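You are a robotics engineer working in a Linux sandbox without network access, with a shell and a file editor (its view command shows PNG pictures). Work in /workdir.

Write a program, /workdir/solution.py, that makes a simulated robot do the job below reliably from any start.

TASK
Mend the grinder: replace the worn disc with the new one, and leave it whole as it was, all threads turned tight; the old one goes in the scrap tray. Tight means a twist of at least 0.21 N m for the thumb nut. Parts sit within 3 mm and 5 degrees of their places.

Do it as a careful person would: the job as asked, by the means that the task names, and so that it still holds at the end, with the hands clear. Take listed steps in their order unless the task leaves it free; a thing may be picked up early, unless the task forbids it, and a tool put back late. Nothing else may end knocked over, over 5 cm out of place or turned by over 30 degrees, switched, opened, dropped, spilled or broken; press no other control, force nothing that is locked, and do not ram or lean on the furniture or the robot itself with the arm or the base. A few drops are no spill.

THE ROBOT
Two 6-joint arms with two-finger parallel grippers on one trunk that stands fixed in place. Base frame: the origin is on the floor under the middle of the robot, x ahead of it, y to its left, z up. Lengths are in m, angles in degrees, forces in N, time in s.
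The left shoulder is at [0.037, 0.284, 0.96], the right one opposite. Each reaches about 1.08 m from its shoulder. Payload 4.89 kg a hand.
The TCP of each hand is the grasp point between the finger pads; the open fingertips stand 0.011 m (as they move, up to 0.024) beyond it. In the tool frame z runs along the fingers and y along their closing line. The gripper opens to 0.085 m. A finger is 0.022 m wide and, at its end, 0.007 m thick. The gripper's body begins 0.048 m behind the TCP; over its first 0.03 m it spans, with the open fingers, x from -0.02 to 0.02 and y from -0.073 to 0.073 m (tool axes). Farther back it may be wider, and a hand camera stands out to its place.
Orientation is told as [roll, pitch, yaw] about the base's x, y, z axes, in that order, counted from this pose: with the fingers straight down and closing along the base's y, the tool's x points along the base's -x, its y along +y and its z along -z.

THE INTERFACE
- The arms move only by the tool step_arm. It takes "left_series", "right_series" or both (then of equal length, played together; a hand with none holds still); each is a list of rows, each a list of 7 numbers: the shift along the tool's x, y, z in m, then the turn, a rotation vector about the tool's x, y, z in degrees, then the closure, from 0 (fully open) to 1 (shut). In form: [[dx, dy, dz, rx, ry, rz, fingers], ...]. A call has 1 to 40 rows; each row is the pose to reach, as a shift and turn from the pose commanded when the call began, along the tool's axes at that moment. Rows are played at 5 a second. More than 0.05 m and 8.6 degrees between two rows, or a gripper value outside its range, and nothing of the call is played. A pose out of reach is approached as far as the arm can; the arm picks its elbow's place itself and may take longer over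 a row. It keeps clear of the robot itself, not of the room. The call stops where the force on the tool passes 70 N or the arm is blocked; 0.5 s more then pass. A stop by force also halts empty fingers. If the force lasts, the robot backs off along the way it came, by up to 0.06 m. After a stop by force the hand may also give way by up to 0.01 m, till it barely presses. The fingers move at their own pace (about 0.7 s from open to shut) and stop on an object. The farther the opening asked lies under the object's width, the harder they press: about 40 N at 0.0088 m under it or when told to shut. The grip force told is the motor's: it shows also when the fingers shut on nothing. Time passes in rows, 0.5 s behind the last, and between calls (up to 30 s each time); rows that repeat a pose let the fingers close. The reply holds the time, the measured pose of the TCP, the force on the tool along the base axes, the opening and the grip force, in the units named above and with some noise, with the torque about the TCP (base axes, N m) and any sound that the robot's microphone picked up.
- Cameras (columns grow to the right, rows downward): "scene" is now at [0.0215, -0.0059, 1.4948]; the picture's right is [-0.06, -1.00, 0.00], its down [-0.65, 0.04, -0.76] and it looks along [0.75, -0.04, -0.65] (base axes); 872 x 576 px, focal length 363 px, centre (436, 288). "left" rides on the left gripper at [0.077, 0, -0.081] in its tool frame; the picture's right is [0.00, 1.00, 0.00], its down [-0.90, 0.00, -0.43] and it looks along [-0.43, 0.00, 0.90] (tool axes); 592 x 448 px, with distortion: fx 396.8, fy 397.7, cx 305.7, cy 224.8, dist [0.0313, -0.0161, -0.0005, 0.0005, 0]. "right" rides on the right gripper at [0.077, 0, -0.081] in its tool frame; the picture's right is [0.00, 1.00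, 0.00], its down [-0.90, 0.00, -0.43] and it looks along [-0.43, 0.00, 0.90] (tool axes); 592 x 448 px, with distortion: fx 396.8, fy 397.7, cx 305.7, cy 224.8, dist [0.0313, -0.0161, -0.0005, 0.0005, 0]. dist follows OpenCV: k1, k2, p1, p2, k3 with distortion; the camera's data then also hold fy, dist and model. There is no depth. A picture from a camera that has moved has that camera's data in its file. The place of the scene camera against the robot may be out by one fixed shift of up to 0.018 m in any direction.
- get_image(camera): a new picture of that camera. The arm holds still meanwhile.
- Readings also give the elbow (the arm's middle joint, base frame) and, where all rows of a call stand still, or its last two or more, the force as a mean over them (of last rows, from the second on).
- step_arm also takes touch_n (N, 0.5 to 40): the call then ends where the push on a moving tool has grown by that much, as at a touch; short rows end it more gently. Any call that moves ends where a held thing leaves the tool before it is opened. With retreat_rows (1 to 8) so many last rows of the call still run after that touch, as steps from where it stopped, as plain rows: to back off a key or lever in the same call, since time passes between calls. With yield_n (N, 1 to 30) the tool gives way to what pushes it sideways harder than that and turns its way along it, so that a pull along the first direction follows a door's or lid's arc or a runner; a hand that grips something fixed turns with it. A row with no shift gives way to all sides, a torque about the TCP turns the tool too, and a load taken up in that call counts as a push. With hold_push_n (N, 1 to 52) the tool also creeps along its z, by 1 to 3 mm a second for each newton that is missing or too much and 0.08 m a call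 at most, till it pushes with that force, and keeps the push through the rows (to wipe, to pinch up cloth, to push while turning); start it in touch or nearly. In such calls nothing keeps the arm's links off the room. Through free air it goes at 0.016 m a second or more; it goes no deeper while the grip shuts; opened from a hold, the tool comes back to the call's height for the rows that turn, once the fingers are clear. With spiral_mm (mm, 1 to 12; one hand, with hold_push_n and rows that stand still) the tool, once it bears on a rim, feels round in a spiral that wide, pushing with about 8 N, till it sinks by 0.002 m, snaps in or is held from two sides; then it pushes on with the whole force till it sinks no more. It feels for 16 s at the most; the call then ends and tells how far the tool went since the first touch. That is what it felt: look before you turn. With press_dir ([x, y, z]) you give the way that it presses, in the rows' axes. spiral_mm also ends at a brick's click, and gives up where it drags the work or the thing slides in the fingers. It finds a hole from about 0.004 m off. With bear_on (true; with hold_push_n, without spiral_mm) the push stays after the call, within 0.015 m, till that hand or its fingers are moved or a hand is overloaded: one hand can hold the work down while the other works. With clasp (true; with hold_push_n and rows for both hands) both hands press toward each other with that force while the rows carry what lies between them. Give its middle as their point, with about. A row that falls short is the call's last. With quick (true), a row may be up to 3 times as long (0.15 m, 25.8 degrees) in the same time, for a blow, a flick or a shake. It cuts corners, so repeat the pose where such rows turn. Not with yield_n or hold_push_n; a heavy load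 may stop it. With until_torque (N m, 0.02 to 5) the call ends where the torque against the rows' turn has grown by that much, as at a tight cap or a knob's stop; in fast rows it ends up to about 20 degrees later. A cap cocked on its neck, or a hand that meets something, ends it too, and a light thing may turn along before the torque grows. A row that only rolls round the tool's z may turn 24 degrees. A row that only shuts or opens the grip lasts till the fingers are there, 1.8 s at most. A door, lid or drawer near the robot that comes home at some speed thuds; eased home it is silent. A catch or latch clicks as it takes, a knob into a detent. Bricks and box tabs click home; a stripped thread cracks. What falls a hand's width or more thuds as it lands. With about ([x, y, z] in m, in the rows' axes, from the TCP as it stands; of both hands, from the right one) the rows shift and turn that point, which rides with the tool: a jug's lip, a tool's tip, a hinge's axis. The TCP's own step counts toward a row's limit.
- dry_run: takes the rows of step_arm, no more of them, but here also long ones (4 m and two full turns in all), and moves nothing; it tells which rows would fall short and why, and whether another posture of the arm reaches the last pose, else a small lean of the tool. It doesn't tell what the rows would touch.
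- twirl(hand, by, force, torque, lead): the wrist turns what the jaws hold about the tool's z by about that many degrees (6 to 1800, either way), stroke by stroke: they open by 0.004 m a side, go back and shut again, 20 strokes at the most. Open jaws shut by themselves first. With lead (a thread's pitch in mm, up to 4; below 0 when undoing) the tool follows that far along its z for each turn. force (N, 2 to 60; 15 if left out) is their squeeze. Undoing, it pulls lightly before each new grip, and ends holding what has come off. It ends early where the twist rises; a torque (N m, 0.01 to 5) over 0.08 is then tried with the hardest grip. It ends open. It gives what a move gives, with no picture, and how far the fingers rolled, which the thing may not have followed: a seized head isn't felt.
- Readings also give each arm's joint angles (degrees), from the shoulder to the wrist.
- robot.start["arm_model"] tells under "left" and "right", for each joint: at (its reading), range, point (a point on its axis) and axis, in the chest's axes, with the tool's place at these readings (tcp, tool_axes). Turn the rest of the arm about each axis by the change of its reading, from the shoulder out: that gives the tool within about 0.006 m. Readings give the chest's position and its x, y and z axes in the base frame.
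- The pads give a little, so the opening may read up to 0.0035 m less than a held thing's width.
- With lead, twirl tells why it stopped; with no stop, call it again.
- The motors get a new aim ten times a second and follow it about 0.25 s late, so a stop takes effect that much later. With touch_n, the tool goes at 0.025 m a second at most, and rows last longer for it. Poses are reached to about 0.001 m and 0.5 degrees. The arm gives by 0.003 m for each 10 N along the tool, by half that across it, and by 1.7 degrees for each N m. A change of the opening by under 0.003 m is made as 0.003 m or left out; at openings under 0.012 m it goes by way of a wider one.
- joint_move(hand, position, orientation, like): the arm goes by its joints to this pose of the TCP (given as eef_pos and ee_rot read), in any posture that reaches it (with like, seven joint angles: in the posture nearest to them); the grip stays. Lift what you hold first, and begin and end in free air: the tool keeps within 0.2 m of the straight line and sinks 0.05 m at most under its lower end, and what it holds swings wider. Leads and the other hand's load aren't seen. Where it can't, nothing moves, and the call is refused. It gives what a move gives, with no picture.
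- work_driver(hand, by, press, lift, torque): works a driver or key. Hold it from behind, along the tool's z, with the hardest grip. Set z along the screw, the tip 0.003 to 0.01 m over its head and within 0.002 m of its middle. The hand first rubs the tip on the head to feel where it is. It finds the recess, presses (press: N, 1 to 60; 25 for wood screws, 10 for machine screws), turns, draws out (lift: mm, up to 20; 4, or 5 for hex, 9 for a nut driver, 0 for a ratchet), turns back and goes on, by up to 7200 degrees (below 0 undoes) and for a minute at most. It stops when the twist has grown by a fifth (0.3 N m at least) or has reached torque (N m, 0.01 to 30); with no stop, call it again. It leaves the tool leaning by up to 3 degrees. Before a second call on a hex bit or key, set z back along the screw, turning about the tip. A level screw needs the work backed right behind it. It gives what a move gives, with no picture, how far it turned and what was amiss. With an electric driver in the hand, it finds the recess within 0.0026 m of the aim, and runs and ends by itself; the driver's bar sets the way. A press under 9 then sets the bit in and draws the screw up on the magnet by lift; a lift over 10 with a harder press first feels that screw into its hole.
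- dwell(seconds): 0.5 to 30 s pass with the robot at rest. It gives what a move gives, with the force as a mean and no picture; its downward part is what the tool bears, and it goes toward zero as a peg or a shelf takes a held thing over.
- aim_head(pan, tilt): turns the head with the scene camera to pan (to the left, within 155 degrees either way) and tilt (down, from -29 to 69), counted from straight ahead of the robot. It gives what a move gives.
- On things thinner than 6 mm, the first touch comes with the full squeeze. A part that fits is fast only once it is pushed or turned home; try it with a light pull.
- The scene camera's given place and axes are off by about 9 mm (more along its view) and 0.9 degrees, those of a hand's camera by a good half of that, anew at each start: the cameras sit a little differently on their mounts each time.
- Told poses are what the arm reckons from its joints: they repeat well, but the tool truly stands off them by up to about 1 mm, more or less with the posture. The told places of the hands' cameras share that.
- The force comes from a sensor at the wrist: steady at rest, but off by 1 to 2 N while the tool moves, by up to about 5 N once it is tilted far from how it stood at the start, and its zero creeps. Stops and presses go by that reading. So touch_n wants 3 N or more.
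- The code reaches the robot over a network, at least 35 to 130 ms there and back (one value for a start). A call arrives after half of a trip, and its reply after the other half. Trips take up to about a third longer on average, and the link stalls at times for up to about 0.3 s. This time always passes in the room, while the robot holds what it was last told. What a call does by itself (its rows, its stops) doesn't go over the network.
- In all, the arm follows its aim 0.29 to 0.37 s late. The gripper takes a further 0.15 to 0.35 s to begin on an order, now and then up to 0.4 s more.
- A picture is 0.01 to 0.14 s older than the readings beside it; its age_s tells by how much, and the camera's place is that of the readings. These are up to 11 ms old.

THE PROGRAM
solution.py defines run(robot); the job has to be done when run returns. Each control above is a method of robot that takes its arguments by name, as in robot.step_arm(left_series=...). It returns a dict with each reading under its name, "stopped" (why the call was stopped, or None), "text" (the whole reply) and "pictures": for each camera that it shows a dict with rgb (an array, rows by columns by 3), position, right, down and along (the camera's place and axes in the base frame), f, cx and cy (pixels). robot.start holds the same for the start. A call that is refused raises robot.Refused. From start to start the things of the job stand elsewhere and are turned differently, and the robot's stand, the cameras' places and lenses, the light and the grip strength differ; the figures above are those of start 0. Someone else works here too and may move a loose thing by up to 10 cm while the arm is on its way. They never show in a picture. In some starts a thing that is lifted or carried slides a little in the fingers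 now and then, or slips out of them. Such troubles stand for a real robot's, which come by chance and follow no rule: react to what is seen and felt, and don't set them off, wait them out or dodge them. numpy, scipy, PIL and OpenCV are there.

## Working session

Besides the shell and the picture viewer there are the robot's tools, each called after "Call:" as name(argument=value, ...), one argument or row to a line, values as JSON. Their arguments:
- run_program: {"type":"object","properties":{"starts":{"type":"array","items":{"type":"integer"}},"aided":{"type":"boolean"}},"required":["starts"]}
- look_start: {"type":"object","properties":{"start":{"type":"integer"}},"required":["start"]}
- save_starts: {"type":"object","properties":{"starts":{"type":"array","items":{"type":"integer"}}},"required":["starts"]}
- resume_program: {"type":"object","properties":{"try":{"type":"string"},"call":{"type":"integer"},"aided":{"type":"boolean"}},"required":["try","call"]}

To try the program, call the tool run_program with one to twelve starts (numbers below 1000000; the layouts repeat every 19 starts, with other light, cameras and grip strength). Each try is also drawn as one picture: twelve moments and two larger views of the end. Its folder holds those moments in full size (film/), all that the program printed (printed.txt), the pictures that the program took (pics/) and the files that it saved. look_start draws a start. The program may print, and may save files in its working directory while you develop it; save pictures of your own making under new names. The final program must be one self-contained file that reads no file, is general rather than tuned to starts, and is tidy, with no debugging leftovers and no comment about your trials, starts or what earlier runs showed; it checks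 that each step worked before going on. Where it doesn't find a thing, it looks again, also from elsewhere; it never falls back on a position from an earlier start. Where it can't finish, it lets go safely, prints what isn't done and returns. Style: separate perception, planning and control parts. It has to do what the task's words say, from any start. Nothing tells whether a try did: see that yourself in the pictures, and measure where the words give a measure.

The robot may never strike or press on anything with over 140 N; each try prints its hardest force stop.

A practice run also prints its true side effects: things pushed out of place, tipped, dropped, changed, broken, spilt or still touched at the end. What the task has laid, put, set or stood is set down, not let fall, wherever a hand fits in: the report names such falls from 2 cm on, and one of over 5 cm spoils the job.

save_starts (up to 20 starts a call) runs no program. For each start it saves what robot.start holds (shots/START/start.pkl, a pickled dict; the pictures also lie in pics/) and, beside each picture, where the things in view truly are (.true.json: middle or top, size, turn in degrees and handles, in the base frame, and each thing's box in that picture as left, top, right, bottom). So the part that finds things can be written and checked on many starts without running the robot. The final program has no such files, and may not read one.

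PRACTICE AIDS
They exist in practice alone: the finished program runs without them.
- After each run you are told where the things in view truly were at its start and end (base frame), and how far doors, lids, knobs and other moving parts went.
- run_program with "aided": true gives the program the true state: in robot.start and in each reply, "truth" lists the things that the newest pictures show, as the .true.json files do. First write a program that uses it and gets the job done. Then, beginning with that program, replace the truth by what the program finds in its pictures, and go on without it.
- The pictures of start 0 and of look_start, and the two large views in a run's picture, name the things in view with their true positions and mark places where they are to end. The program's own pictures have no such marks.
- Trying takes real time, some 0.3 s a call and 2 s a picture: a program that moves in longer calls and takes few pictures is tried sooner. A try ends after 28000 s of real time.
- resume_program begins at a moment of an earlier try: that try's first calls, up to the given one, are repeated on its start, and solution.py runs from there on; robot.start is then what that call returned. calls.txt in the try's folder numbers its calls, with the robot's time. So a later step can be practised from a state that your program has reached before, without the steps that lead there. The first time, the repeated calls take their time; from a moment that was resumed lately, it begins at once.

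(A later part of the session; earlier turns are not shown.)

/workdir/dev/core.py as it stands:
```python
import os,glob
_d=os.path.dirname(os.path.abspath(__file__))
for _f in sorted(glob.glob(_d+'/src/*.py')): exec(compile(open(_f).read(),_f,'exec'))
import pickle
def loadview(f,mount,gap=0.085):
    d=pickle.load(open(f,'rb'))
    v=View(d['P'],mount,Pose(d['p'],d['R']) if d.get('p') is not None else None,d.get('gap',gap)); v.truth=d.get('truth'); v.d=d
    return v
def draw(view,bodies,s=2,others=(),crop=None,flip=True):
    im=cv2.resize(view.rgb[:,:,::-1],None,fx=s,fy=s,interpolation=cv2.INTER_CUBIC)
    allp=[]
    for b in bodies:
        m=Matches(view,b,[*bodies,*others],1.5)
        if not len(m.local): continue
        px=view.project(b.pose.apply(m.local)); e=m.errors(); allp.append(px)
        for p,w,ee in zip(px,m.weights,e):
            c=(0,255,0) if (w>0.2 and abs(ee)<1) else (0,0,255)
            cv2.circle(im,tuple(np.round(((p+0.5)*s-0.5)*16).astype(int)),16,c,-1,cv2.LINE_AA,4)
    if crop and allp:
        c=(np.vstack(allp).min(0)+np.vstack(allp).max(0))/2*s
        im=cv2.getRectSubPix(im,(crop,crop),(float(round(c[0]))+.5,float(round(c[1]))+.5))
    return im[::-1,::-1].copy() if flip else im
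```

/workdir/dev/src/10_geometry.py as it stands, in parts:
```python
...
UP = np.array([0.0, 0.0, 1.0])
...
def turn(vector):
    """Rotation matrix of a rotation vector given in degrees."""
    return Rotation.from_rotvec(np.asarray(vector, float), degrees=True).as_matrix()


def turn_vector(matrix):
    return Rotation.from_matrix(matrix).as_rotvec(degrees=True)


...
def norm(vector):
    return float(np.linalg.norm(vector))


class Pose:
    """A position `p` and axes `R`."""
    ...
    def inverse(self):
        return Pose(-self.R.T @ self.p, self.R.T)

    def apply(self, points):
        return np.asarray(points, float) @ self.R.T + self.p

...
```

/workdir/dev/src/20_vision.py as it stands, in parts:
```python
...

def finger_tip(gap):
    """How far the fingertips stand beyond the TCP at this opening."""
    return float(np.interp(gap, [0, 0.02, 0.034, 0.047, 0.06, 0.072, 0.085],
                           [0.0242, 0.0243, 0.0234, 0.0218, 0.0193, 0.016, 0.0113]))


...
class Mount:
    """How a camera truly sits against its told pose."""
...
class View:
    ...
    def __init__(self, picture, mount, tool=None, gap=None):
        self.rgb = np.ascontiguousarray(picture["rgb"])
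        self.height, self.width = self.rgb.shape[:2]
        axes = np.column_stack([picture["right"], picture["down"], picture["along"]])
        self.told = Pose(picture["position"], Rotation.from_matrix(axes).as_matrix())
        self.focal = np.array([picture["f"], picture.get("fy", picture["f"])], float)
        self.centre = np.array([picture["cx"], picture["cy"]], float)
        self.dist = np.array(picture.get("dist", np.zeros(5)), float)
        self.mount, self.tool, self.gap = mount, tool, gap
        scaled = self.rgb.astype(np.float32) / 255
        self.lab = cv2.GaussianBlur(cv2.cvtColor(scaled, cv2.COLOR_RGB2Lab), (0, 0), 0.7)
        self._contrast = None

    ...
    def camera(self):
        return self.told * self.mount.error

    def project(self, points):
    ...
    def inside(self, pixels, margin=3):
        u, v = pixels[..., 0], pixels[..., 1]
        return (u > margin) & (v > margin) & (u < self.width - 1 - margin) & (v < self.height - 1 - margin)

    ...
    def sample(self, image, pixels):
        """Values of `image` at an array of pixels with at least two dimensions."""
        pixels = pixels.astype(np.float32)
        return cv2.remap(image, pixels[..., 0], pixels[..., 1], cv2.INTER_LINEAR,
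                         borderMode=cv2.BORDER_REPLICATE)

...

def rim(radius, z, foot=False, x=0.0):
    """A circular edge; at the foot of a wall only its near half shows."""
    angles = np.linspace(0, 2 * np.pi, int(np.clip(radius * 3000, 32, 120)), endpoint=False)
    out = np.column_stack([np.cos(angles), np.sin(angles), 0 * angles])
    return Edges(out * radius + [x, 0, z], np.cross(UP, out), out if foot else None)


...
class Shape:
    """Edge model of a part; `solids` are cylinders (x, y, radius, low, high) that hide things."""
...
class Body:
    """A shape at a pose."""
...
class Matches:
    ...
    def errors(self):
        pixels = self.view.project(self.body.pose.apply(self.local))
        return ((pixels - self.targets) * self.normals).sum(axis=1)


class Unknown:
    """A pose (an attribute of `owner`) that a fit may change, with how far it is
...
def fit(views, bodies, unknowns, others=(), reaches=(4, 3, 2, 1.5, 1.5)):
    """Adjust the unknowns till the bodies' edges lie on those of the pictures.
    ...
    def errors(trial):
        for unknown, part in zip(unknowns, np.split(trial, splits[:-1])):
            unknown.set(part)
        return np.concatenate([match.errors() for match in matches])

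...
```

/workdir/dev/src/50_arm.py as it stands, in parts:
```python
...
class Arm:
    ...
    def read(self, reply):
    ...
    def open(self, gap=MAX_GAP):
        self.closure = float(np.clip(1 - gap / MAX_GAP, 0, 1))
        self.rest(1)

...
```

Call:
run_program(
  starts=[0,2,7,9,10],
  aided=true,
)

```text
start 0: the program ran to its end; ended at 55 s after 30 calls; force stops 0; side effects: none; picture: runs/008_start0/film.png
truly, at the start (base frame, m): new disc middle [0.762, 0.191, 0.752], turned 129.0 degrees; clamp washer middle [0.8, 0.0, 0.831], turned -90.0 degrees; splash guard middle [0.8, 0.0, 0.822], turned -90.0 degrees; drip feeder middle [0.865, -0.005, 0.89], turned -90.0 degrees; thumb nut middle [0.8, 0.0, 0.844], turned -90.0 degrees; worn disc middle [0.8, 0.0, 0.814], turned -90.0 degrees; lap scrap top [0.774, -0.21, 0.744], turned -105.0 degrees; scrap tray middle [0.774, -0.21, 0.754], turned -105.0 degrees
truly, at the end (base frame, m): new disc middle [0.762, 0.191, 0.752], turned 129.0 degrees; clamp washer middle [0.8, 0.0, 0.831], turned -90.0 degrees; splash guard middle [0.8, 0.0, 0.822], turned -90.0 degrees; drip feeder middle [0.865, -0.005, 0.89], turned -90.0 degrees; thumb nut middle [0.8, 0.0, 0.844], turned -90.0 degrees; worn disc middle [0.8, 0.0, 0.814], turned -90.0 degrees; lap scrap top [0.774, -0.21, 0.744], turned -105.0 degrees
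home t 3.3 p [ 420.2  550.5 1049.5] err [ 0.1  0.3 -0.3] [0. 0. 0.] gap 0.0851 0.0 F [-0.1  0.2  0.1] T [-0.01 -0.04 -0.01]   
home t 6.6 p [ 420.2 -550.4 1050.2] err [ 0.1 -0.3  0.1] [ 0.   0.  -0.1] gap 0.0851 0.1 F [-0.1  0.3 -0.2] T [-0.04  0.01  0.  ]   
left 0 0 reach 0.029 J4 30.4 t 13.2 p [ 785.5   -0.3 1021.7] err [ 0.1 -0.2  0.1] [0. 0. 0.] gap 0.0851 0.0 F [0.4 0.6 0.2] T [-0.08  0.05 -0.02]   
left -45 10 reach 0.102 J4 58.0 t 15.8 p [ 781.4   43.1 1004.7] err [-0.1 -0.3  0.5] [ 0.2 -0.2  0.2] gap 0.0851 0.1 F [-0.4 -0.4  0.6] T [ 0.08 -0.1  -0.02]   
left -70 30 reach 0.171 J4 75.6 t 18.0 p [794.1  85.4 965.3] err [0.1 0.  0.2] [-0.1 -0.   0. ] gap 0.0851 0.0 F [-1.  -0.4  1.2] T [ 0.16 -0.23  0.08]   
left 0 38 reach 0.234 J4 89.3 t 21.2 p [720.5   0.2 965.2] err [-0.1  0.2  0.2] [-0.  -0.2 -0.2] gap 0.0851 0.1 F [-2.2 -1.5 -0.8] T [ 0.25 -0.47  0.11]   
left 45 10 reach 0.028 J4 30.0 t 24.0 p [ 781.7  -42.7 1003.6] err [ 0.1  0.7 -0.4] [0.1 0.1 0. ] gap 0.0851 0.1 F [-0.1  0.  -0.3] T [ 0.02 -0.04 -0.01]   
left 0 15 reach 0.113 J4 61.0 t 26.6 p [777.3   0.1 967.7] err [ 0.1  0.1 -0.1] [-0.1  0.2 -0. ] gap 0.0851 0.0 F [-0.5 -0.3  0.1] T [ 0.08 -0.14  0.  ]   
right 0 0 reach 0.029 J4 30.7 t 36.8 p [ 784.9    0.6 1021.3] err [-0.3  0.4 -0.2] [ 0.  0. -0.] gap 0.0851 0.1 F [-0.2 -0.1  0.1] T [ 0.02 -0.01  0.  ]   
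right -45 10 reach 0.028 J4 30.4 t 39.4 p [ 781.1   43.7 1003.9] err [-0.4  0.2 -0.1] [ 0.1 -0.1  0.2] gap 0.0851 0.0 F [ 0.3 -0.5 -0.4] T [0.06 0.04 0.  ]   
right 0 38 reach 0.234 J4 89.1 t 42.2 p [720.2  -0.1 964.9] err [-0.3 -0.1 -0.1] [0.1 0.2 0.1] gap 0.0851 0.1 F [ 0.2 -0.2 -0.3] T [0.03 0.02 0.04]   
right 70 30 reach 0.171 J4 75.8 t 45.4 p [793.5 -85.5 964.9] err [-0.4 -0.1 -0.1] [ 0.2 -0.1 -0. ] gap 0.0851 0.0 F [-0.3  0.1  0.5] T [-0.08  0.02  0.01]   
right 45 10 reach 0.102 J4 57.9 t 47.6 p [ 781.2  -43.6 1004.4] err [-0.3 -0.1  0.3] [0.1 0.1 0. ] gap 0.0851 0.1 F [ 0.2  0.2 -0.1] T [-0.02  0.06  0.01]   
right 0 15 reach 0.113 J4 61.2 t 50.2 p [777.2  -0.3 967.9] err [ 0.  -0.3  0.1] [-0.1 -0.1  0.1] gap 0.0851 0.0 F [0.  0.2 0.1] T [-0.06  0.02  0.  ]

start 2: the program ran to its end; ended at 51 s after 28 calls; force stops 0; side effects: none; picture: runs/008_start2/film.png
truly, at the start (base frame, m): new disc middle [0.919, 0.297, 0.752], turned 93.0 degrees; clamp washer middle [0.85, 0.1, 0.831], turned -90.0 degrees; splash guard middle [0.85, 0.1, 0.822], turned -90.0 degrees; drip feeder middle [0.915, 0.095, 0.89], turned -90.0 degrees; thumb nut middle [0.85, 0.1, 0.844], turned -90.0 degrees; worn disc middle [0.85, 0.1, 0.814], turned -90.0 degrees; lap scrap top [0.805, -0.114, 0.744], turned -83.0 degrees
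truly, at the end (base frame, m): new disc middle [0.919, 0.297, 0.752], turned 93.0 degrees; clamp washer middle [0.85, 0.1, 0.831], turned -90.0 degrees; splash guard middle [0.85, 0.1, 0.822], turned -90.0 degrees; drip feeder middle [0.915, 0.095, 0.89], turned -90.0 degrees; thumb nut middle [0.85, 0.1, 0.844], turned -90.0 degrees; worn disc middle [0.85, 0.1, 0.814], turned -90.0 degrees; lap scrap top [0.805, -0.114, 0.744], turned -83.0 degrees
home t 2.5 p [ 419.7  549.5 1050.3] err [-0.2 -0.3  0.2] [-0.1  0.   0. ] gap 0.0852 0.1 F [-0.4 -0.3  0.4] T [ 0.01 -0.05  0.  ]   
home t 6.0 p [ 419.7 -550.4 1050.1] err [-0.2 -0.3  0.1] [0. 0. 0.] gap 0.0852 0.0 F [0.5 0.4 0.2] T [-0.07  0.09  0.  ]   
left 0 0 reach 0.028 J4 30.3 t 12.2 p [ 835.6  100.3 1020.9] err [ 0.2  0.2 -0.5] [-0.1  0.   0. ] gap 0.0852 0.0 F [-0.3  0.   0. ] T [-0.01 -0.03  0.03]   
left -45 10 reach 0.094 J4 55.5 t 14.8 p [ 831.9  143.4 1004.5] err [ 0.3 -0.   0.4] [ 0.3 -0.1  0. ] gap 0.0852 0.1 F [-0.3 -0.4  0.5] T [ 0.03 -0.01  0.01]   
left -70 30 reach 0.146 J4 69.9 t 16.9 p [844.  185.6 964.8] err [ 0.1  0.2 -0.2] [-0.1 -0.2  0.2] gap 0.0852 0.0 F [-1.  -0.6  0.3] T [ 0.04 -0.11  0.12]   
left 0 38 reach 0.248 J4 92.2 t 20.0 p [770.4 100.6 964.8] err [-0.1  0.5 -0.2] [-0.1 -0.2 -0.1] gap 0.0852 0.0 F [-1.1  0.1 -1.3] T [-0.08 -0.19  0.01]   
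left 45 10 reach 0.038 J4 35.2 t 22.8 p [ 831.3   56.4 1003.5] err [-0.2 -0.1 -0.5] [ 0.1 -0.1 -0.1] gap 0.0852 0.0 F [-0.7  0.3 -0.3] T [-0.04 -0.11  0.  ]   
left 0 15 reach 0.117 J4 62.0 t 25.3 p [826.8 100.3 967.5] err [-0.3  0.3 -0.2] [-0.   0.3  0.2] gap 0.0852 0.0 F [-0.7 -0.5 -0.2] T [ 0.05 -0.1   0.04]   
right 0 15 reach 0.032 J4 31.6 t 35.7 p [ 794.6  100.6 1005.3] err [-0.   0.5 -0.3] [-0.1  0.2 -0.2] gap 0.0852 0.0 F [-0.4 -0.5 -0.3] T [ 0.06 -0.06  0.01]   
right 0 38 reach 0.132 J4 66.3 t 37.7 p [770.1 100.  965.1] err [-0.4  0.   0.1] [0.1 0.1 0.1] gap 0.0852 0.1 F [-0.5 -1.6 -0.4] T [ 0.18 -0.06  0.15]   
right 70 30 reach 0.091 J4 55.0 t 40.8 p [843.5  14.6 965.4] err [-0.4 -0.   0.3] [ 0.3 -0.1  0. ] gap 0.0852 0.1 F [ 0.2  0.3 -0.8] T [0.04 0.06 0.  ]   
right 45 10 reach 0.014 J4 22.5 t 42.9 p [ 831.4   56.7 1003.9] err [-0.1  0.1 -0.1] [ 0.2 -0.1  0.1] gap 0.0852 0.1 F [ 0.6 -0.5 -0.7] T [0.08 0.06 0.  ]   
right 0 15 reach 0.018 J4 24.6 t 45.5 p [827.1  99.9 968.1] err [-0.1 -0.1  0.3] [ 0. -0.  0.] gap 0.0852 0.0 F [ 0.5 -0.5  0. ] T [0.06 0.07 0.02]

start 7: the program ran to its end; ended at 54 s after 30 calls; force stops 0; side effects: none; picture: runs/008_start7/film.png
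truly, at the start (base frame, m): new disc middle [0.807, 0.124, 0.752], turned 173.0 degrees; clamp washer middle [0.8, -0.1, 0.831], turned -90.0 degrees; splash guard middle [0.8, -0.1, 0.822], turned -90.0 degrees; drip feeder middle [0.865, -0.105, 0.89], turned -90.0 degrees; thumb nut middle [0.8, -0.1, 0.844], turned -90.0 degrees; worn disc middle [0.8, -0.1, 0.814], turned -90.0 degrees; lap scrap top [0.843, -0.335, 0.744], turned -76.0 degrees
truly, at the end (base frame, m): new disc middle [0.807, 0.124, 0.752], turned 173.0 degrees; clamp washer middle [0.8, -0.1, 0.831], turned -90.0 degrees; splash guard middle [0.8, -0.1, 0.822], turned -90.0 degrees; drip feeder middle [0.865, -0.105, 0.89], turned -90.0 degrees; thumb nut middle [0.8, -0.1, 0.844], turned -90.0 degrees; worn disc middle [0.8, -0.1, 0.814], turned -90.0 degrees; lap scrap top [0.843, -0.335, 0.744], turned -76.0 degrees
home t 3.5 p [ 420.   550.1 1050.4] err [-0.   0.1  0.3] [ 0.1 -0.  -0. ] gap 0.0851 0.0 F [-0.4 -0.6  0. ] T [ 0.12 -0.06 -0.01]   
home t 6.2 p [ 419.6 -549.6 1049.4] err [-0.3  0.3 -0.4] [-0.1 -0.   0.1] gap 0.0851 0.0 F [-0.4 -0.2  0.3] T [ 0.03 -0.05  0.01]   
left 0 5 reach 0.009 J4 17.1 t 13.4 p [ 771.2 -100.8 1018. ] err [-0.1 -0.6  0.4] [-0.  -0.1 -0.1] gap 0.0851 0.1 F [0.8 0.1 0.1] T [0.01 0.1  0.01]   
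left -45 10 reach 0.055 J4 42.1 t 16.0 p [ 781.9  -57.  1003.9] err [ 0.3 -0.4 -0.1] [0.1 0.  0.2] gap 0.0851 0.1 F [ 0.4 -0.5  0.2] T [0.11 0.04 0.03]   
left -70 30 reach 0.135 J4 67.2 t 18.2 p [793.5 -14.5 965.6] err [-0.4  0.1  0.5] [ 0.  -0.1  0. ] gap 0.0851 0.2 F [ 0.7 -0.2  0.8] T [ 0.05  0.11 -0.04]   
left 0 38 reach 0.168 J4 75.2 t 21.4 p [ 720.1 -100.4  965. ] err [-0.4 -0.3  0. ] [-0.1 -0.1 -0.2] gap 0.0851 0.0 F [ 2.  -0.2  0.3] T [0.05 0.22 0.1 ]   
left 0 15 reach 0.057 J4 43.2 t 23.4 p [ 776.7 -100.3  967.7] err [-0.4 -0.3 -0.1] [ 0.2 -0.2 -0. ] gap 0.0851 0.1 F [ 0.6 -0.1  0.5] T [0.03 0.08 0.03]   
right 0 0 reach 0.071 J4 48.0 t 33.8 p [ 785.8 -100.2 1021.6] err [ 0.3 -0.2  0. ] [0.1 0.1 0.1] gap 0.0851 0.1 F [-0.4  0.   0.3] T [ 0.02 -0.06  0.  ]   
right -45 10 reach 0.079 J4 50.8 t 36.4 p [ 781.8  -56.5 1004.9] err [0.2 0.  0.7] [0.1 0.1 0.2] gap 0.0851 0.1 F [-1.3 -0.8  0.6] T [ 0.12 -0.15  0.06]   
right -70 30 reach 0.029 J4 30.6 t 38.6 p [794.2 -14.9 965.7] err [ 0.2 -0.2  0.6] [ 0.1  0.  -0.2] gap 0.0851 0.0 F [-0.7  0.2  0.9] T [ 0.04 -0.04  0.12]   
right 0 38 reach 0.291 J4 99.9 t 41.8 p [ 720.6 -100.   965.9] err [ 0.  -0.   0.8] [-0.  -0.1 -0.2] gap 0.0851 0.0 F [-1.  -1.5  0.8] T [0.06 0.   0.2 ]   
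right 70 30 reach 0.193 J4 80.8 t 44.9 p [ 794.1 -185.5  965.6] err [ 0.1 -0.1  0.5] [ 0.2 -0.1 -0.3] gap 0.0851 0.0 F [ 0.  -0.9 -0.7] T [ 0.07 -0.03 -0.02]   
right 45 10 reach 0.138 J4 67.8 t 47.1 p [ 781.6 -143.2 1004.1] err [0.  0.2 0. ] [ 0.1 -0.1  0.1] gap 0.0851 0.1 F [-0.8 -1.4  0.2] T [ 0.17 -0.12  0.  ]   
right 0 15 reach 0.161 J4 73.2 t 49.7 p [777.  -99.9 967.9] err [-0.2  0.1  0.1] [ 0.1  0.1 -0.1] gap 0.0851 0.0 F [-0.8 -0.7  0.8] T [ 0.07 -0.07  0.08]

start 9: the program ran to its end; ended at 53 s after 30 calls; force stops 0; side effects: none; picture: runs/008_start9/film.png
truly, at the start (base frame, m): new disc middle [0.787, 0.216, 0.752], turned -92.0 degrees; clamp washer middle [0.8, 0.0, 0.831], turned -90.0 degrees; splash guard middle [0.8, 0.0, 0.822], turned -90.0 degrees; drip feeder middle [0.865, -0.005, 0.89], turned -90.0 degrees; thumb nut middle [0.8, 0.0, 0.844], turned -90.0 degrees; worn disc middle [0.8, 0.0, 0.814], turned -90.0 degrees; lap scrap top [0.787, -0.262, 0.744], turned -110.0 degrees; scrap tray middle [0.787, -0.262, 0.754], turned -110.0 degrees
truly, at the end (base frame, m): new disc middle [0.787, 0.216, 0.752], turned -92.0 degrees; clamp washer middle [0.8, 0.0, 0.831], turned -90.0 degrees; splash guard middle [0.8, 0.0, 0.822], turned -90.0 degrees; drip feeder middle [0.865, -0.005, 0.89], turned -90.0 degrees; thumb nut middle [0.8, 0.0, 0.844], turned -90.0 degrees; worn disc middle [0.8, 0.0, 0.814], turned -90.0 degrees; lap scrap top [0.787, -0.262, 0.744], turned -110.0 degrees
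home t 3.2 p [ 420.3  550.1 1050.3] err [0.2 0.1 0.2] [0.1 0.  0.1] gap 0.0851 0.1 F [ 0.2 -0.2  0.3] T [0.01 0.05 0.  ]   
home t 6.1 p [ 419.8 -550.4 1050.2] err [-0.1 -0.3  0.1] [0.1 0.  0. ] gap 0.0851 0.0 F [0.2 0.5 0.4] T [-0.05  0.04 -0.01]   
left 0 0 reach 0.029 J4 30.6 t 12.4 p [ 785.    -0.5 1022.2] err [-0.3 -0.4  0.5] [ 0.1 -0.1  0.1] gap 0.0851 0.0 F [ 0.   0.2 -0.4] T [-0.04  0.02  0.02]   
left -45 10 reach 0.102 J4 58.1 t 14.9 p [ 781.5   43.4 1004.2] err [-0.  -0.   0.1] [-0.1 -0.2  0. ] gap 0.0851 0.1 F [-0.3 -0.1  0.1] T [ 0.   -0.02  0.02]   
left -70 30 reach 0.171 J4 75.9 t 17.0 p [793.8  85.3 965.5] err [-0.1 -0.1  0.4] [-0.1 -0.2  0.1] gap 0.0851 0.1 F [-0.9 -0.1 -0.6] T [-0.04 -0.07  0.07]   
left 0 38 reach 0.234 J4 89.1 t 20.1 p [720.2  -0.4 965.6] err [-0.3 -0.3  0.5] [-0.1 -0.1 -0. ] gap 0.0851 0.0 F [-0.5 -0.5  0.3] T [0.12 0.04 0.06]   
left 45 10 reach 0.028 J4 30.0 t 22.8 p [ 781.1  -43.8 1003.9] err [-0.4 -0.3 -0.1] [-0.   0.1 -0.2] gap 0.0851 0.1 F [ 0.2 -0.2  0.2] T [0.01 0.04 0.01]   
left 0 15 reach 0.113 J4 61.1 t 25.3 p [776.8  -0.4 968. ] err [-0.3 -0.4  0.2] [-0.   0.1  0.1] gap 0.0851 0.1 F [-0.1 -0.1  0.3] T [0.01 0.01 0.01]   
right 0 0 reach 0.029 J4 30.6 t 35.2 p [ 785.6   -0.3 1020.8] err [ 0.2 -0.2 -0.6] [0. 0. 0.] gap 0.0851 0.1 F [0.  0.5 0.4] T [-0.06  0.01 -0.01]   
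right -45 10 reach 0.028 J4 30.3 t 37.7 p [ 781.    43.8 1003.4] err [-0.4  0.3 -0.5] [-0.1 -0.1  0. ] gap 0.0851 0.0 F [ 0.4 -0.1  0.8] T [0.03 0.05 0.01]   
right 0 38 reach 0.234 J4 88.9 t 40.4 p [720.9   0.5 964.5] err [ 0.3  0.4 -0.4] [0.1 0.2 0. ] gap 0.0851 0.1 F [1.7 0.7 1. ] T [-0.07  0.31  0.05]   
right 70 30 reach 0.171 J4 75.7 t 43.5 p [794.1 -85.9 965.3] err [ 0.1 -0.5  0.3] [ 0.  -0.2  0.1] gap 0.0851 0.0 F [-0.4  1.7  0.4] T [-0.26  0.    0.  ]   
right 45 10 reach 0.102 J4 57.8 t 45.6 p [ 781.5  -43.3 1004.1] err [-0.   0.1  0. ] [ 0.1  0.1 -0.1] gap 0.0851 0.1 F [-0.2  0.5  0.5] T [-0.08 -0.03 -0.01]   
right 0 15 reach 0.113 J4 61.4 t 48.1 p [776.9  -0.3 967.8] err [-0.2 -0.3  0. ] [-0.  -0.1 -0.1] gap 0.0851 0.0 F [0.6 0.3 1.1] T [-0.04  0.12  0.02]

start 10: the program ran to its end; ended at 54 s after 30 calls; force stops 0; side effects: none; picture: runs/008_start10/film.png
truly, at the start (base frame, m): new disc middle [0.829, 0.187, 0.752], turned -32.0 degrees; clamp washer middle [0.8, 0.0, 0.831], turned -90.0 degrees; splash guard middle [0.8, 0.0, 0.822], turned -90.0 degrees; drip feeder middle [0.865, -0.005, 0.89], turned -90.0 degrees; thumb nut middle [0.8, 0.0, 0.844], turned -90.0 degrees; worn disc middle [0.8, 0.0, 0.814], turned -90.0 degrees; lap scrap top [0.773, -0.22, 0.744], turned -77.0 degrees
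truly, at the end (base frame, m): new disc middle [0.829, 0.187, 0.752], turned -32.0 degrees; clamp washer middle [0.8, 0.0, 0.831], turned -90.0 degrees; splash guard middle [0.8, 0.0, 0.822], turned -90.0 degrees; drip feeder middle [0.865, -0.005, 0.89], turned -90.0 degrees; thumb nut middle [0.8, 0.0, 0.844], turned -90.0 degrees; worn disc middle [0.8, 0.0, 0.814], turned -90.0 degrees; lap scrap top [0.773, -0.22, 0.744], turned -77.0 degrees
home t 3.5 p [ 419.9  549.9 1049.9] err [-0.1 -0.1 -0.1] [0. 0. 0.] gap 0.0852 0.1 F [-0.7 -0.1 -0.1] T [ 0.01 -0.1   0.  ]   
home t 6.6 p [ 419.3 -549.8 1050.3] err [-0.5  0.1  0.2] [0.1 0.  0. ] gap 0.0852 0.1 F [-0.5 -0.2  0. ] T [ 0.04 -0.07 -0.02]   
left 0 0 reach 0.029 J4 30.6 t 13.0 p [ 785.2    0.4 1021.6] err [-0.1  0.3  0. ] [0. 0. 0.] gap 0.0852 0.1 F [-0.2  1.   0. ] T [-0.14 -0.04 -0.01]   
left -45 10 reach 0.102 J4 57.7 t 15.5 p [ 781.    43.2 1004.3] err [-0.4 -0.2  0.2] [ 0.1  0.2 -0. ] gap 0.0852 0.2 F [-0.5 -0.2  0. ] T [ 0.04 -0.07  0.02]   
left -70 30 reach 0.171 J4 75.8 t 17.7 p [793.4  85.5 965.9] err [-0.4  0.1  0.7] [-0.2 -0.1 -0.1] gap 0.0852 0.0 F [-1.8 -0.2 -0.1] T [ 0.04 -0.24  0.14]   
left 0 38 reach 0.234 J4 88.9 t 20.8 p [720.9  -0.2 965.3] err [ 0.3 -0.2  0.3] [-0.   0.1  0.1] gap 0.0852 0.0 F [-1.9 -1.5 -1.8] T [ 0.14 -0.36  0.13]   
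left 45 10 reach 0.028 J4 30.1 t 23.6 p [ 781.9  -43.4 1003.6] err [ 0.3  0.  -0.4] [ 0.  -0.1  0.1] gap 0.0852 0.0 F [-0.2  0.  -0.4] T [-0.01 -0.04  0.01]   
left 0 15 reach 0.113 J4 61.1 t 26.1 p [777.3  -0.2 967.5] err [ 0.1 -0.2 -0.2] [ 0.3 -0.2  0.2] gap 0.0852 0.1 F [-0.5 -0.4 -0.8] T [ 0.06 -0.11  0.04]   
right 0 0 reach 0.029 J4 30.7 t 36.1 p [ 785.6   -0.4 1021.2] err [ 0.2 -0.3 -0.3] [0.1 0.  0. ] gap 0.0852 0.1 F [-0.2 -0.2 -0.6] T [ 0.04 -0.04  0.  ]   
right -45 10 reach 0.028 J4 29.9 t 38.6 p [ 781.7   43.1 1003.5] err [ 0.1 -0.3 -0.4] [-0.1 -0.   0.1] gap 0.0852 0.1 F [-0.2 -0.6 -0.8] T [ 0.08 -0.04  0.04]   
right 0 38 reach 0.234 J4 89.0 t 41.4 p [720.5   0.1 964.9] err [-0.1  0.1 -0.1] [-0.1  0.2  0. ] gap 0.0852 0.1 F [-1.  -0.4 -2.2] T [ 0.08 -0.22  0.04]   
right 70 30 reach 0.171 J4 75.8 t 44.5 p [793.8 -85.7 965. ] err [-0.1 -0.3  0. ] [ 0.2 -0.1 -0. ] gap 0.0852 0.1 F [-1.9  0.7 -1.2] T [-0.01 -0.2  -0.18]   
right 45 10 reach 0.102 J4 57.7 t 46.6 p [ 781.7  -43.5 1003.6] err [ 0.1 -0.  -0.4] [-0.   0.1  0. ] gap 0.0852 0.0 F [-1.  -0.3 -0.6] T [ 0.06 -0.13 -0.01]   
right 0 15 reach 0.113 J4 60.9 t 49.2 p [777.4   0.  967.3] err [ 0.2 -0.  -0.4] [-0.3  0.1 -0.1] gap 0.0852 0.1 F [-0.2 -0.7 -0.9] T [ 0.11 -0.04  0.05]
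```

```bash
cd /workdir; cat > dev/rz.py <<'EOF'
from core import *
def rzmap(views,centres,rs,zs,near=None):
    ang=np.linspace(0,2*np.pi,72,endpoint=False); out=np.c_[np.cos(ang),np.sin(ang),0*ang]
    S=np.zeros((len(zs),len(rs))); N=S.copy()
    for v,c in zip(views,centres):
        g=v.lab
        for i,z in enumerate(zs):
            X=c.apply(out[None]*rs[:,None,None]+[0,0,z])
            px=v.project(X); t=v.project(X+np.cross(UP,out)@c.R.T*1e-4)-px; t/=np.linalg.norm(t,axis=2,keepdims=True); n=t[...,::-1]*[1,-1]
            d=np.linalg.norm(v.sample(g,px+n*0.6)-v.sample(g,px-n*0.6),axis=2); d=d/(d+10)
            ok=v.inside(px)
            S[i]+=(d*ok).sum(1); N[i]+=ok.sum(1)
    return S/np.maximum(N,1)
def peaks(S,rs,zs,n=12):
    from scipy.ndimage import maximum_filter
    m=(S==maximum_filter(S,size=9)); ij=np.argwhere(m); ij=ij[np.argsort(-S[m])][:n]
    return [(round(rs[j]*1e3,1),round(zs[i]*1e3,1),round(S[i,j],2)) for i,j in ij]
def pic(S,rs,zs,s=3):
    im=cv2.applyColorMap(np.clip(S/S.max()*255,0,255).astype(np.uint8)[::-1],cv2.COLORMAP_VIRIDIS)
    im=cv2.resize(im,None,fx=s,fy=s,interpolation=cv2.INTER_NEAREST)
    for j,r in enumerate(rs):
        if abs(r*100-round(r*100))<1e-6: cv2.putText(im,'|%d'%round(r*1e3),(j*s,12),0,0.4,(255,255,255))
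    for i,z in enumerate(zs[::-1]):
        if abs(z*100-round(z*100))<1e-6: cv2.putText(im,'_%d'%round(z*1e3),(0,i*s),0,0.4,(255,255,255))
    return im
EOF
cat > /tmp/t.py <<'EOF'
import sys,glob; sys.path.insert(0,'dev')
from rz import *
np.set_printoptions(precision=2,suppress=True,legacy='1.25')
GU=Shape([rim(0.0455,0.040),rim(0.0805,0.007)],[(0,0,0.045,0.02,0.0395)])
NU=Shape([rim(0.0145,0.018)],[(0,0,0.014,0,0.018)])
FE=Shape([rim(0.016,0.061)],[(0,0,0.024,0,0.046),(0,0,0.016,0,0.061),(0.053,0,0.015,-0.08,0.03)])
NOM=Pose([0.077,0,-0.0812],turn([-20,-20.04,88.4]))
VV=[];CC=[];FF=[]
for st,G in [(0,[.8,0,0]),(2,[.85,.1,0]),(7,[.8,-.1,0]),(9,[.8,0,0]),(10,[.8,0,0])]:
  for s in ('left','right'):
   for variant in (0,1):
    m=Mount(); G=np.array(G)
    V=[loadview(f,m) for f in sorted(glob.glob(f'runs/008_start{st}/{s}?.pkl'))]
    rel=np.array([(v.tool.inverse()*v.told).p for v in V]); relb=np.array([v.told.p-(v.tool*NOM).p for v in V])
    if variant:
        for v in V: v.told=v.tool*NOM
    g=Body(GU,Pose(G+[0,0,0.802])); n=Body(NU,Pose(G+[0,0,0.835])); f=Body(FE,Pose(G+[0.045,0,0.860]))
    M=fit(V,[g,n,f],[Unknown(m,'error',[.004]*3+[.5]*3),Unknown(g,'pose',[.004]*3+[0]*3),Unknown(n,'pose',[.004]*3+[0]*3),Unknown(f,'pose',[.004]*3+[0]*3)],reaches=(14,10,8,6,4,3,2,2,1.5,1.5))
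    e=np.concatenate([x.errors() for x in M])
    print(st,s[0],variant,m.error.p*1e3,turn_vector(m.error.R),'g',(g.pose.p-G)*1e3,'n',(n.pose.p-G)*1e3,'f',(f.pose.p-G)*1e3,'%.2f %.2f %.2f'%(g.support,n.support,f.support),'mad %.3f'%np.median(abs(e)), *(('base off',relb.mean(0)*1e3,relb.std(0)*1e3) if variant else ()))
    if not variant: VV+=V; CC+=[Pose(g.pose.p*[1,1,0])]*len(V); FF+=[Pose(f.pose.p*[1,1,0])]*len(V)
rs=np.arange(0.01,0.09,0.00025); zs=np.arange(0.785,0.86,0.00025)
S=rzmap(VV[::2],CC[::2],rs,zs); print(peaks(S,rs,zs,16)); cv2.imwrite('/tmp/a.png',pic(S,rs,zs))
EOF
python3 /tmp/t.py
```

```text
0 l 0 [-4.08  0.96  0.22] [-0.63  0.58  0.28] g [ -1.19  -0.56 802.94] n [ -1.2   -1.11 833.81] f [ 43.31  -0.99 857.66] 0.63 0.81 0.75 mad 0.483
0 l 1 [-4.65  0.98 -0.08] [-0.63  0.69  0.14] g [ -0.48  -0.21 803.5 ] n [ -0.26  -0.85 834.14] f [ 44.27  -0.71 857.93] 0.65 0.77 0.73 mad 0.490 base off [-1.11 -0.18 -0.33] [0.23 0.1  0.13]
0 r 0 [ 0.53 -3.44 -1.57] [ 0.07 -0.06 -0.25] g [  1.05  -0.68 803.71] n [  1.27  -1.   833.81] f [ 45.39  -1.1  858.77] 0.63 0.75 0.84 mad 0.495
0 r 1 [ 0.87 -3.74 -1.76] [ 0.04 -0.1  -0.32] g [  0.06  -0.5  803.35] n [  0.56  -0.56 833.41] f [ 44.62  -0.79 858.04] 0.64 0.78 0.84 mad 0.496 base off [0.64 0.12 0.44] [0.07 0.15 0.13]
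2 l 0 [ 4.15 -1.67  5.74] [-0.19 -0.18  0.22] g [ -0.65  -0.53 801.75] n [ -0.52  -1.04 832.54] f [ 43.97  -0.65 856.36] 0.64 0.75 0.70 mad 0.513
2 l 1 [ 4.04 -1.66  5.95] [-0.1  -0.17  0.21] g [  0.2    0.01 801.7 ] n [  0.3   -0.46 832.42] f [ 44.96  -0.08 856.42] 0.63 0.78 0.73 mad 0.495 base off [-0.95 -0.74 -0.35] [0.2  0.14 0.22]
2 r 0 [  2.41  -1.59 -10.43] [0.02 0.19 0.2 ] g [  0.53   0.62 801.4 ] n [  0.57   0.08 831.56] f [ 45.2    0.32 855.93] 0.66 0.76 0.68 mad 0.474
2 r 1 [  1.97  -2.02 -10.36] [0.03 0.3  0.2 ] g [ -0.25   0.3  800.81] n [ -0.38  -0.38 831.18] f [ 44.52  -0.08 855.17] 0.66 0.76 0.68 mad 0.497 base off [0.56 0.44 0.38] [0.11 0.16 0.13]
7 l 0 [ 3.19 -3.86 -2.04] [-0.63 -0.23 -0.06] g [  1.34  -0.02 802.46] n [  1.3   -0.54 832.87] f [ 45.45  -0.04 857.24] 0.71 0.75 0.78 mad 0.467
7 l 1 [ 3.12 -2.76 -2.07] [-0.48 -0.14 -0.06] g [  0.73   0.31 803.25] n [  0.51  -0.25 833.83] f [ 45.05   0.16 858.14] 0.68 0.69 0.79 mad 0.486 base off [ 1.05 -0.15 -0.26] [0.15 0.04 0.11]
7 r 0 [6.65 2.95 7.12] [-0.35 -0.29  0.55] g [  0.23  -0.13 802.76] n [ -0.63   6.42 839.22] f [ 44.57  -0.37 857.48] 0.66 0.26 0.69 mad 0.630
7 r 1 [7.13 2.83 7.24] [-0.32 -0.31  0.47] g [  0.79  -0.17 802.15] n [  0.24   6.27 838.62] f [ 45.07  -0.2  856.61] 0.66 0.27 0.69 mad 0.661 base off [-0.51  0.1   0.54] [0.13 0.13 0.11]
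9 l 0 [-1.83 -0.14 -2.32] [-0.45  0.31  0.44] g [  0.78  -0.95 802.44] n [  0.6   -1.25 832.95] f [ 45.13  -0.81 857.07] 0.67 0.71 0.80 mad 0.485
9 l 1 [-2.64  1.37 -2.7 ] [-0.27  0.43  0.23] g [  0.45  -0.79 803.65] n [  0.04  -0.97 834.39] f [ 44.6   -0.33 858.68] 0.64 0.74 0.80 mad 0.509 base off [ 0.44 -0.84 -0.25] [0.25 0.15 0.1 ]
9 r 0 [ 1.13  0.03 -9.53] [-0.21  0.09  0.18] g [ -0.57   1.14 803.  ] n [ -0.04   0.9  833.14] f [ 44.14   0.87 857.5 ] 0.64 0.81 0.80 mad 0.479
9 r 1 [ 0.04  0.25 -9.38] [-0.07  0.38 -0.07] g [ -0.49   0.29 802.35] n [ -0.12  -0.02 832.4 ] f [ 44.2    0.25 856.99] 0.63 0.79 0.86 mad 0.480 base off [-0.26  0.51  0.42] [0.08 0.17 0.08]
10 l 0 [ 3.27  0.21 -6.11] [-0.1   0.15 -0.19] g [  0.29  -0.67 802.74] n [  0.55  -1.14 833.76] f [ 44.75  -1.06 857.4 ] 0.63 0.79 0.80 mad 0.460
10 l 1 [ 2.11 -0.35 -6.61] [-0.11  0.32 -0.31] g [ -0.8    0.1  802.95] n [ -0.48  -0.58 833.88] f [ 43.94  -0.35 857.33] 0.64 0.78 0.75 mad 0.480 base off [ 0.42 -0.77 -0.12] [0.18 0.09 0.14]
10 r 0 [-2.42 -0.34 -2.57] [-0.52  0.35  0.09] g [ -0.61   0.44 802.8 ] n [ -0.16   0.18 833.79] f [ 44.05   0.08 857.45] 0.59 0.80 0.80 mad 0.489
10 r 1 [-3.48 -0.53 -2.73] [-0.57  0.52 -0.05] g [ -0.55  -0.19 802.69] n [  0.15  -0.65 833.03] f [ 44.3   -0.52 857.13] 0.61 0.84 0.79 mad 0.498 base off [-0.18  0.49  0.37] [0.15 0.19 0.14]
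[(14.3, 851.5, 0.58), (44.0, 841.0, 0.48), (80.5, 809.5, 0.48), (19.3, 824.2, 0.39), (32.8, 808.2, 0.36), (30.5, 807.7, 0.34), (37.0, 809.2, 0.33), (27.8, 807.7, 0.33), (47.3, 840.7, 0.32), (14.8, 834.0, 0.31), (15.0, 831.2, 0.31), (33.3, 823.2, 0.31), (16.8, 834.5, 0.3), (34.0, 817.5, 0.3), (32.5, 820.2, 0.3), (40.0, 828.7, 0.3)]
```

View /tmp/a.png

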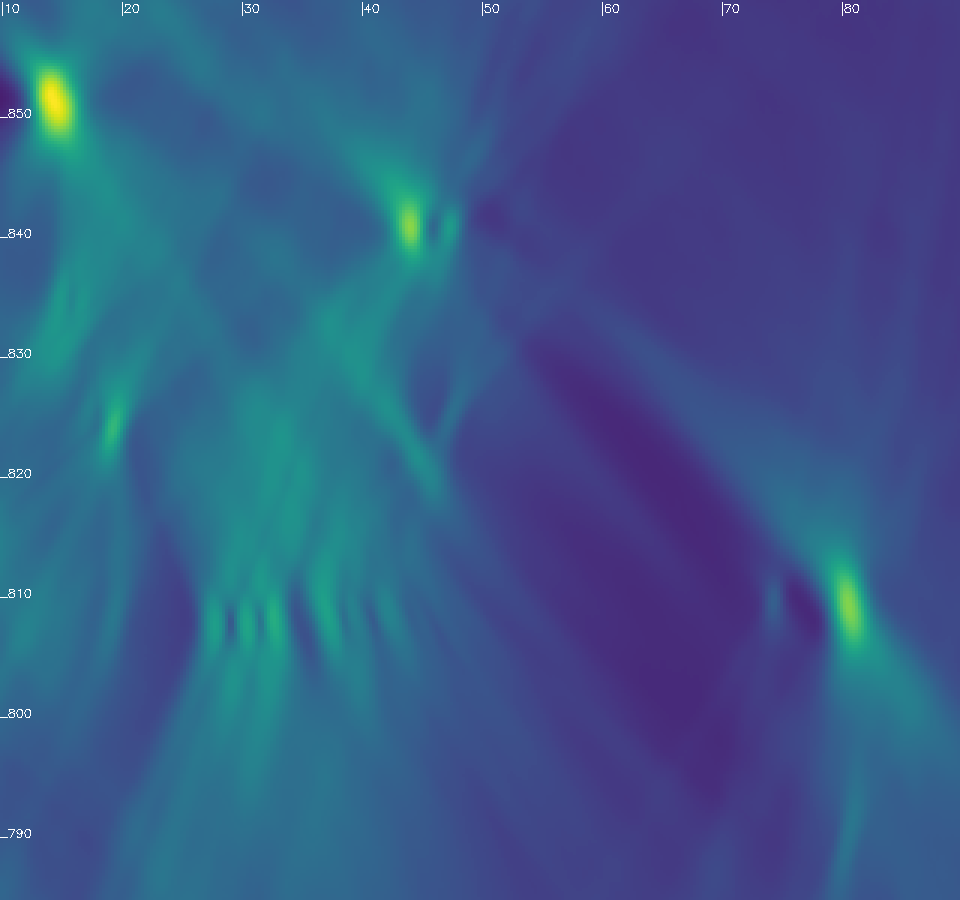

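```bash
cd /workdir; python3 - <<'EOF'
s=open('dev/src/20_vision.py').read()
s=s.replace('''def rim(radius, z, foot=False, x=0.0):
    """A circular edge; at the foot of a wall only its near half shows."""''','''def rim(radius, z, half=0, x=0.0):
    """A circular edge: all of it, or its NEAR or FAR half."""''').replace("out if foot else None","out * half")
s=s.replace('''        self.told = Pose(picture["position"], Rotation.from_matrix(axes).as_matrix())
''','''        self.told = Pose(picture["position"], Rotation.from_matrix(axes).as_matrix())
        if tool is not None:
            tool = Pose(tool.p, self.told.R @ HAND_CAMERA.R.T)
            self.told = tool * HAND_CAMERA
''')
s=s.replace('''def finger_tip(gap):''','''HAND_CAMERA = Pose([0.077, 0.0, -0.081], turn([-20.0, -20.04, 88.4]))
NEAR, FAR = 1, -1


def finger_tip(gap):''')
open('dev/src/20_vision.py','w').write(s)
s=open('dev/rz.py').read()
s=s.replace("ok=v.inside(px)","""ok=v.inside(px)
            if near: 
                si=v.camera.p-X; si/=np.linalg.norm(si,axis=2,keepdims=True); ok&=((si*(out@c.R.T)).sum(2)*near>0.0)""")
open('dev/rz.py','w').write(s)
EOF
cat > /tmp/t.py <<'EOF'
import sys,glob; sys.path.insert(0,'dev')
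from rz import *
np.set_printoptions(precision=2,suppress=True,legacy='1.25')
GU=Shape([rim(0.044,0.040),rim(0.047,0.040),rim(0.0805,0.0085)],[(0,0,0.046,0.02,0.0395)])
NU=Shape([rim(0.0143,0.0178)],[(0,0,0.014,0,0.0175)])
FE=Shape([rim(0.016,0.061)],[(0,0,0.024,0,0.046),(0,0,0.016,0,0.061),(0.053,0,0.015,-0.08,0.03)])
VV=[];CC=[];FF=[];MM={}
for st,G in [(0,[.8,0,0]),(2,[.85,.1,0]),(7,[.8,-.1,0]),(9,[.8,0,0]),(10,[.8,0,0])]:
  for s in ('left','right'):
    m=Mount(); G=np.array(G)
    V=[loadview(f,m) for f in sorted(glob.glob(f'runs/008_start{st}/{s}?.pkl'))]
    g=Body(GU,Pose(G+[0,0,0.802])); n=Body(NU,Pose(G+[0,0,0.835])); f=Body(FE,Pose(G+[0.045,0,0.860]))
    fit(V,[g],[Unknown(m,'error',[.004]*3+[.5]*3)],others=[f],reaches=(14,10,8,6,4,3))
    M=fit(V,[g,n,f],[Unknown(m,'error',[.004]*3+[.5]*3),Unknown(g,'pose',[.004]*3+[0]*3),Unknown(n,'pose',[.004]*3+[0]*3),Unknown(f,'pose',[.004]*3+[0]*3)],reaches=(4,3,2,2,1.5,1.5))
    e=np.concatenate([x.errors() for x in M])
    print(st,s[0],m.error.p*1e3,turn_vector(m.error.R),'g',(g.pose.p-G)*1e3,'n',(n.pose.p-G)*1e3,'f',(f.pose.p-G)*1e3,'%.2f %.2f %.2f'%(g.support,n.support,f.support),'mad %.3f'%np.median(abs(e)))
    VV+=V; CC+=[Pose(g.pose.p-[0,0,.802])]*len(V); FF+=[Pose(f.pose.p,turn([0,-2,0]))*Pose([0,0,0])]*len(V); MM[st,s]=(m.error.p,m.error.R)
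pickle.dump(MM,open('/tmp/MM.pkl','wb'))
rs=np.arange(0.01,0.09,0.00025); zs=np.arange(0.785,0.86,0.00025)
for near in (1,-1):
    S=rzmap(VV[::3],CC[::3],rs,zs,near); print(near,peaks(S,rs,zs,14))
EOF
python3 /tmp/t.py
```

```text
0 l [-4.17  4.2  -0.52] [-0.19  0.6   0.15] g [ -0.21  -0.51 803.06] n [ -0.01  -0.73 836.17] f [ 44.09  -0.77 859.93] 0.94 0.88 0.82 mad 0.257
0 r [ 0.83 -1.79 -2.09] [ 0.28 -0.1  -0.28] g [  0.31  -0.66 802.63] n [  0.67  -0.81 835.45] f [ 44.8   -0.95 859.27] 0.93 0.85 0.87 mad 0.209
2 l [4.55 0.3  5.77] [ 0.16 -0.33  0.34] g [  0.27   0.   800.87] n [  0.32  -0.15 833.85] f [ 44.85  -0.17 857.3 ] 0.93 0.82 0.82 mad 0.240
2 r [  2.68   1.65 -11.55] [0.35 0.15 0.2 ] g [ -0.1    0.2  801.54] n [  0.05   0.02 834.53] f [ 44.45   0.09 857.72] 0.92 0.71 0.80 mad 0.245
7 l [ 3.17 -0.43 -2.62] [-0.13 -0.21 -0.1 ] g [  0.2    0.08 802.63] n [  0.49  -0.18 835.48] f [ 44.98   0.   858.97] 0.93 0.90 0.81 mad 0.229
7 r [7.02 5.82 6.38] [ 0.02 -0.33  0.55] g [  0.72  -0.18 802.11] n [  0.65  -0.42 835.43] f [ 45.16  -0.41 858.52] 0.89 0.79 0.80 mad 0.322
9 l [-2.96  3.78 -3.45] [0.05 0.5  0.39] g [  0.36  -0.34 803.23] n [  0.58  -0.67 836.2 ] f [ 44.66  -0.44 859.98] 0.94 0.88 0.86 mad 0.284
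9 r [ 0.36  2.21 -9.87] [ 0.13  0.28 -0.07] g [ -0.32   0.36 801.73] n [ -0.08   0.2  834.67] f [ 44.29   0.31 858.3 ] 0.92 0.79 0.89 mad 0.225
10 l [ 2.89  2.   -6.79] [ 0.14  0.19 -0.28] g [ -0.3    0.01 802.26] n [ -0.18  -0.28 835.54] f [ 44.31  -0.24 858.83] 0.93 0.89 0.85 mad 0.247
10 r [-3.52  1.34 -2.94] [-0.35  0.59 -0.18] g [ -0.28  -0.17 801.76] n [  0.08  -0.39 834.91] f [ 44.34  -0.32 858.31] 0.91 0.82 0.84 mad 0.270
1 [(44.0, 842.2, 0.59), (13.8, 851.0, 0.56), (14.3, 853.5, 0.55), (19.3, 825.5, 0.55), (80.5, 810.2, 0.53), (80.3, 808.5, 0.53), (30.0, 806.7, 0.48), (80.3, 790.2, 0.47), (14.8, 836.5, 0.47), (33.3, 813.0, 0.46), (32.8, 810.2, 0.46), (27.8, 809.2, 0.44), (47.0, 841.7, 0.41), (26.0, 797.2, 0.41)]
-1 [(14.0, 853.2, 0.67), (80.3, 810.7, 0.49), (44.0, 842.0, 0.45), (44.0, 824.0, 0.41), (37.3, 809.2, 0.4), (32.8, 809.0, 0.37), (42.5, 809.2, 0.36), (30.5, 808.7, 0.35), (40.0, 803.5, 0.33), (27.8, 808.7, 0.32), (26.8, 833.7, 0.32), (28.5, 830.5, 0.32), (24.3, 838.0, 0.32), (39.5, 809.2, 0.32)]
```

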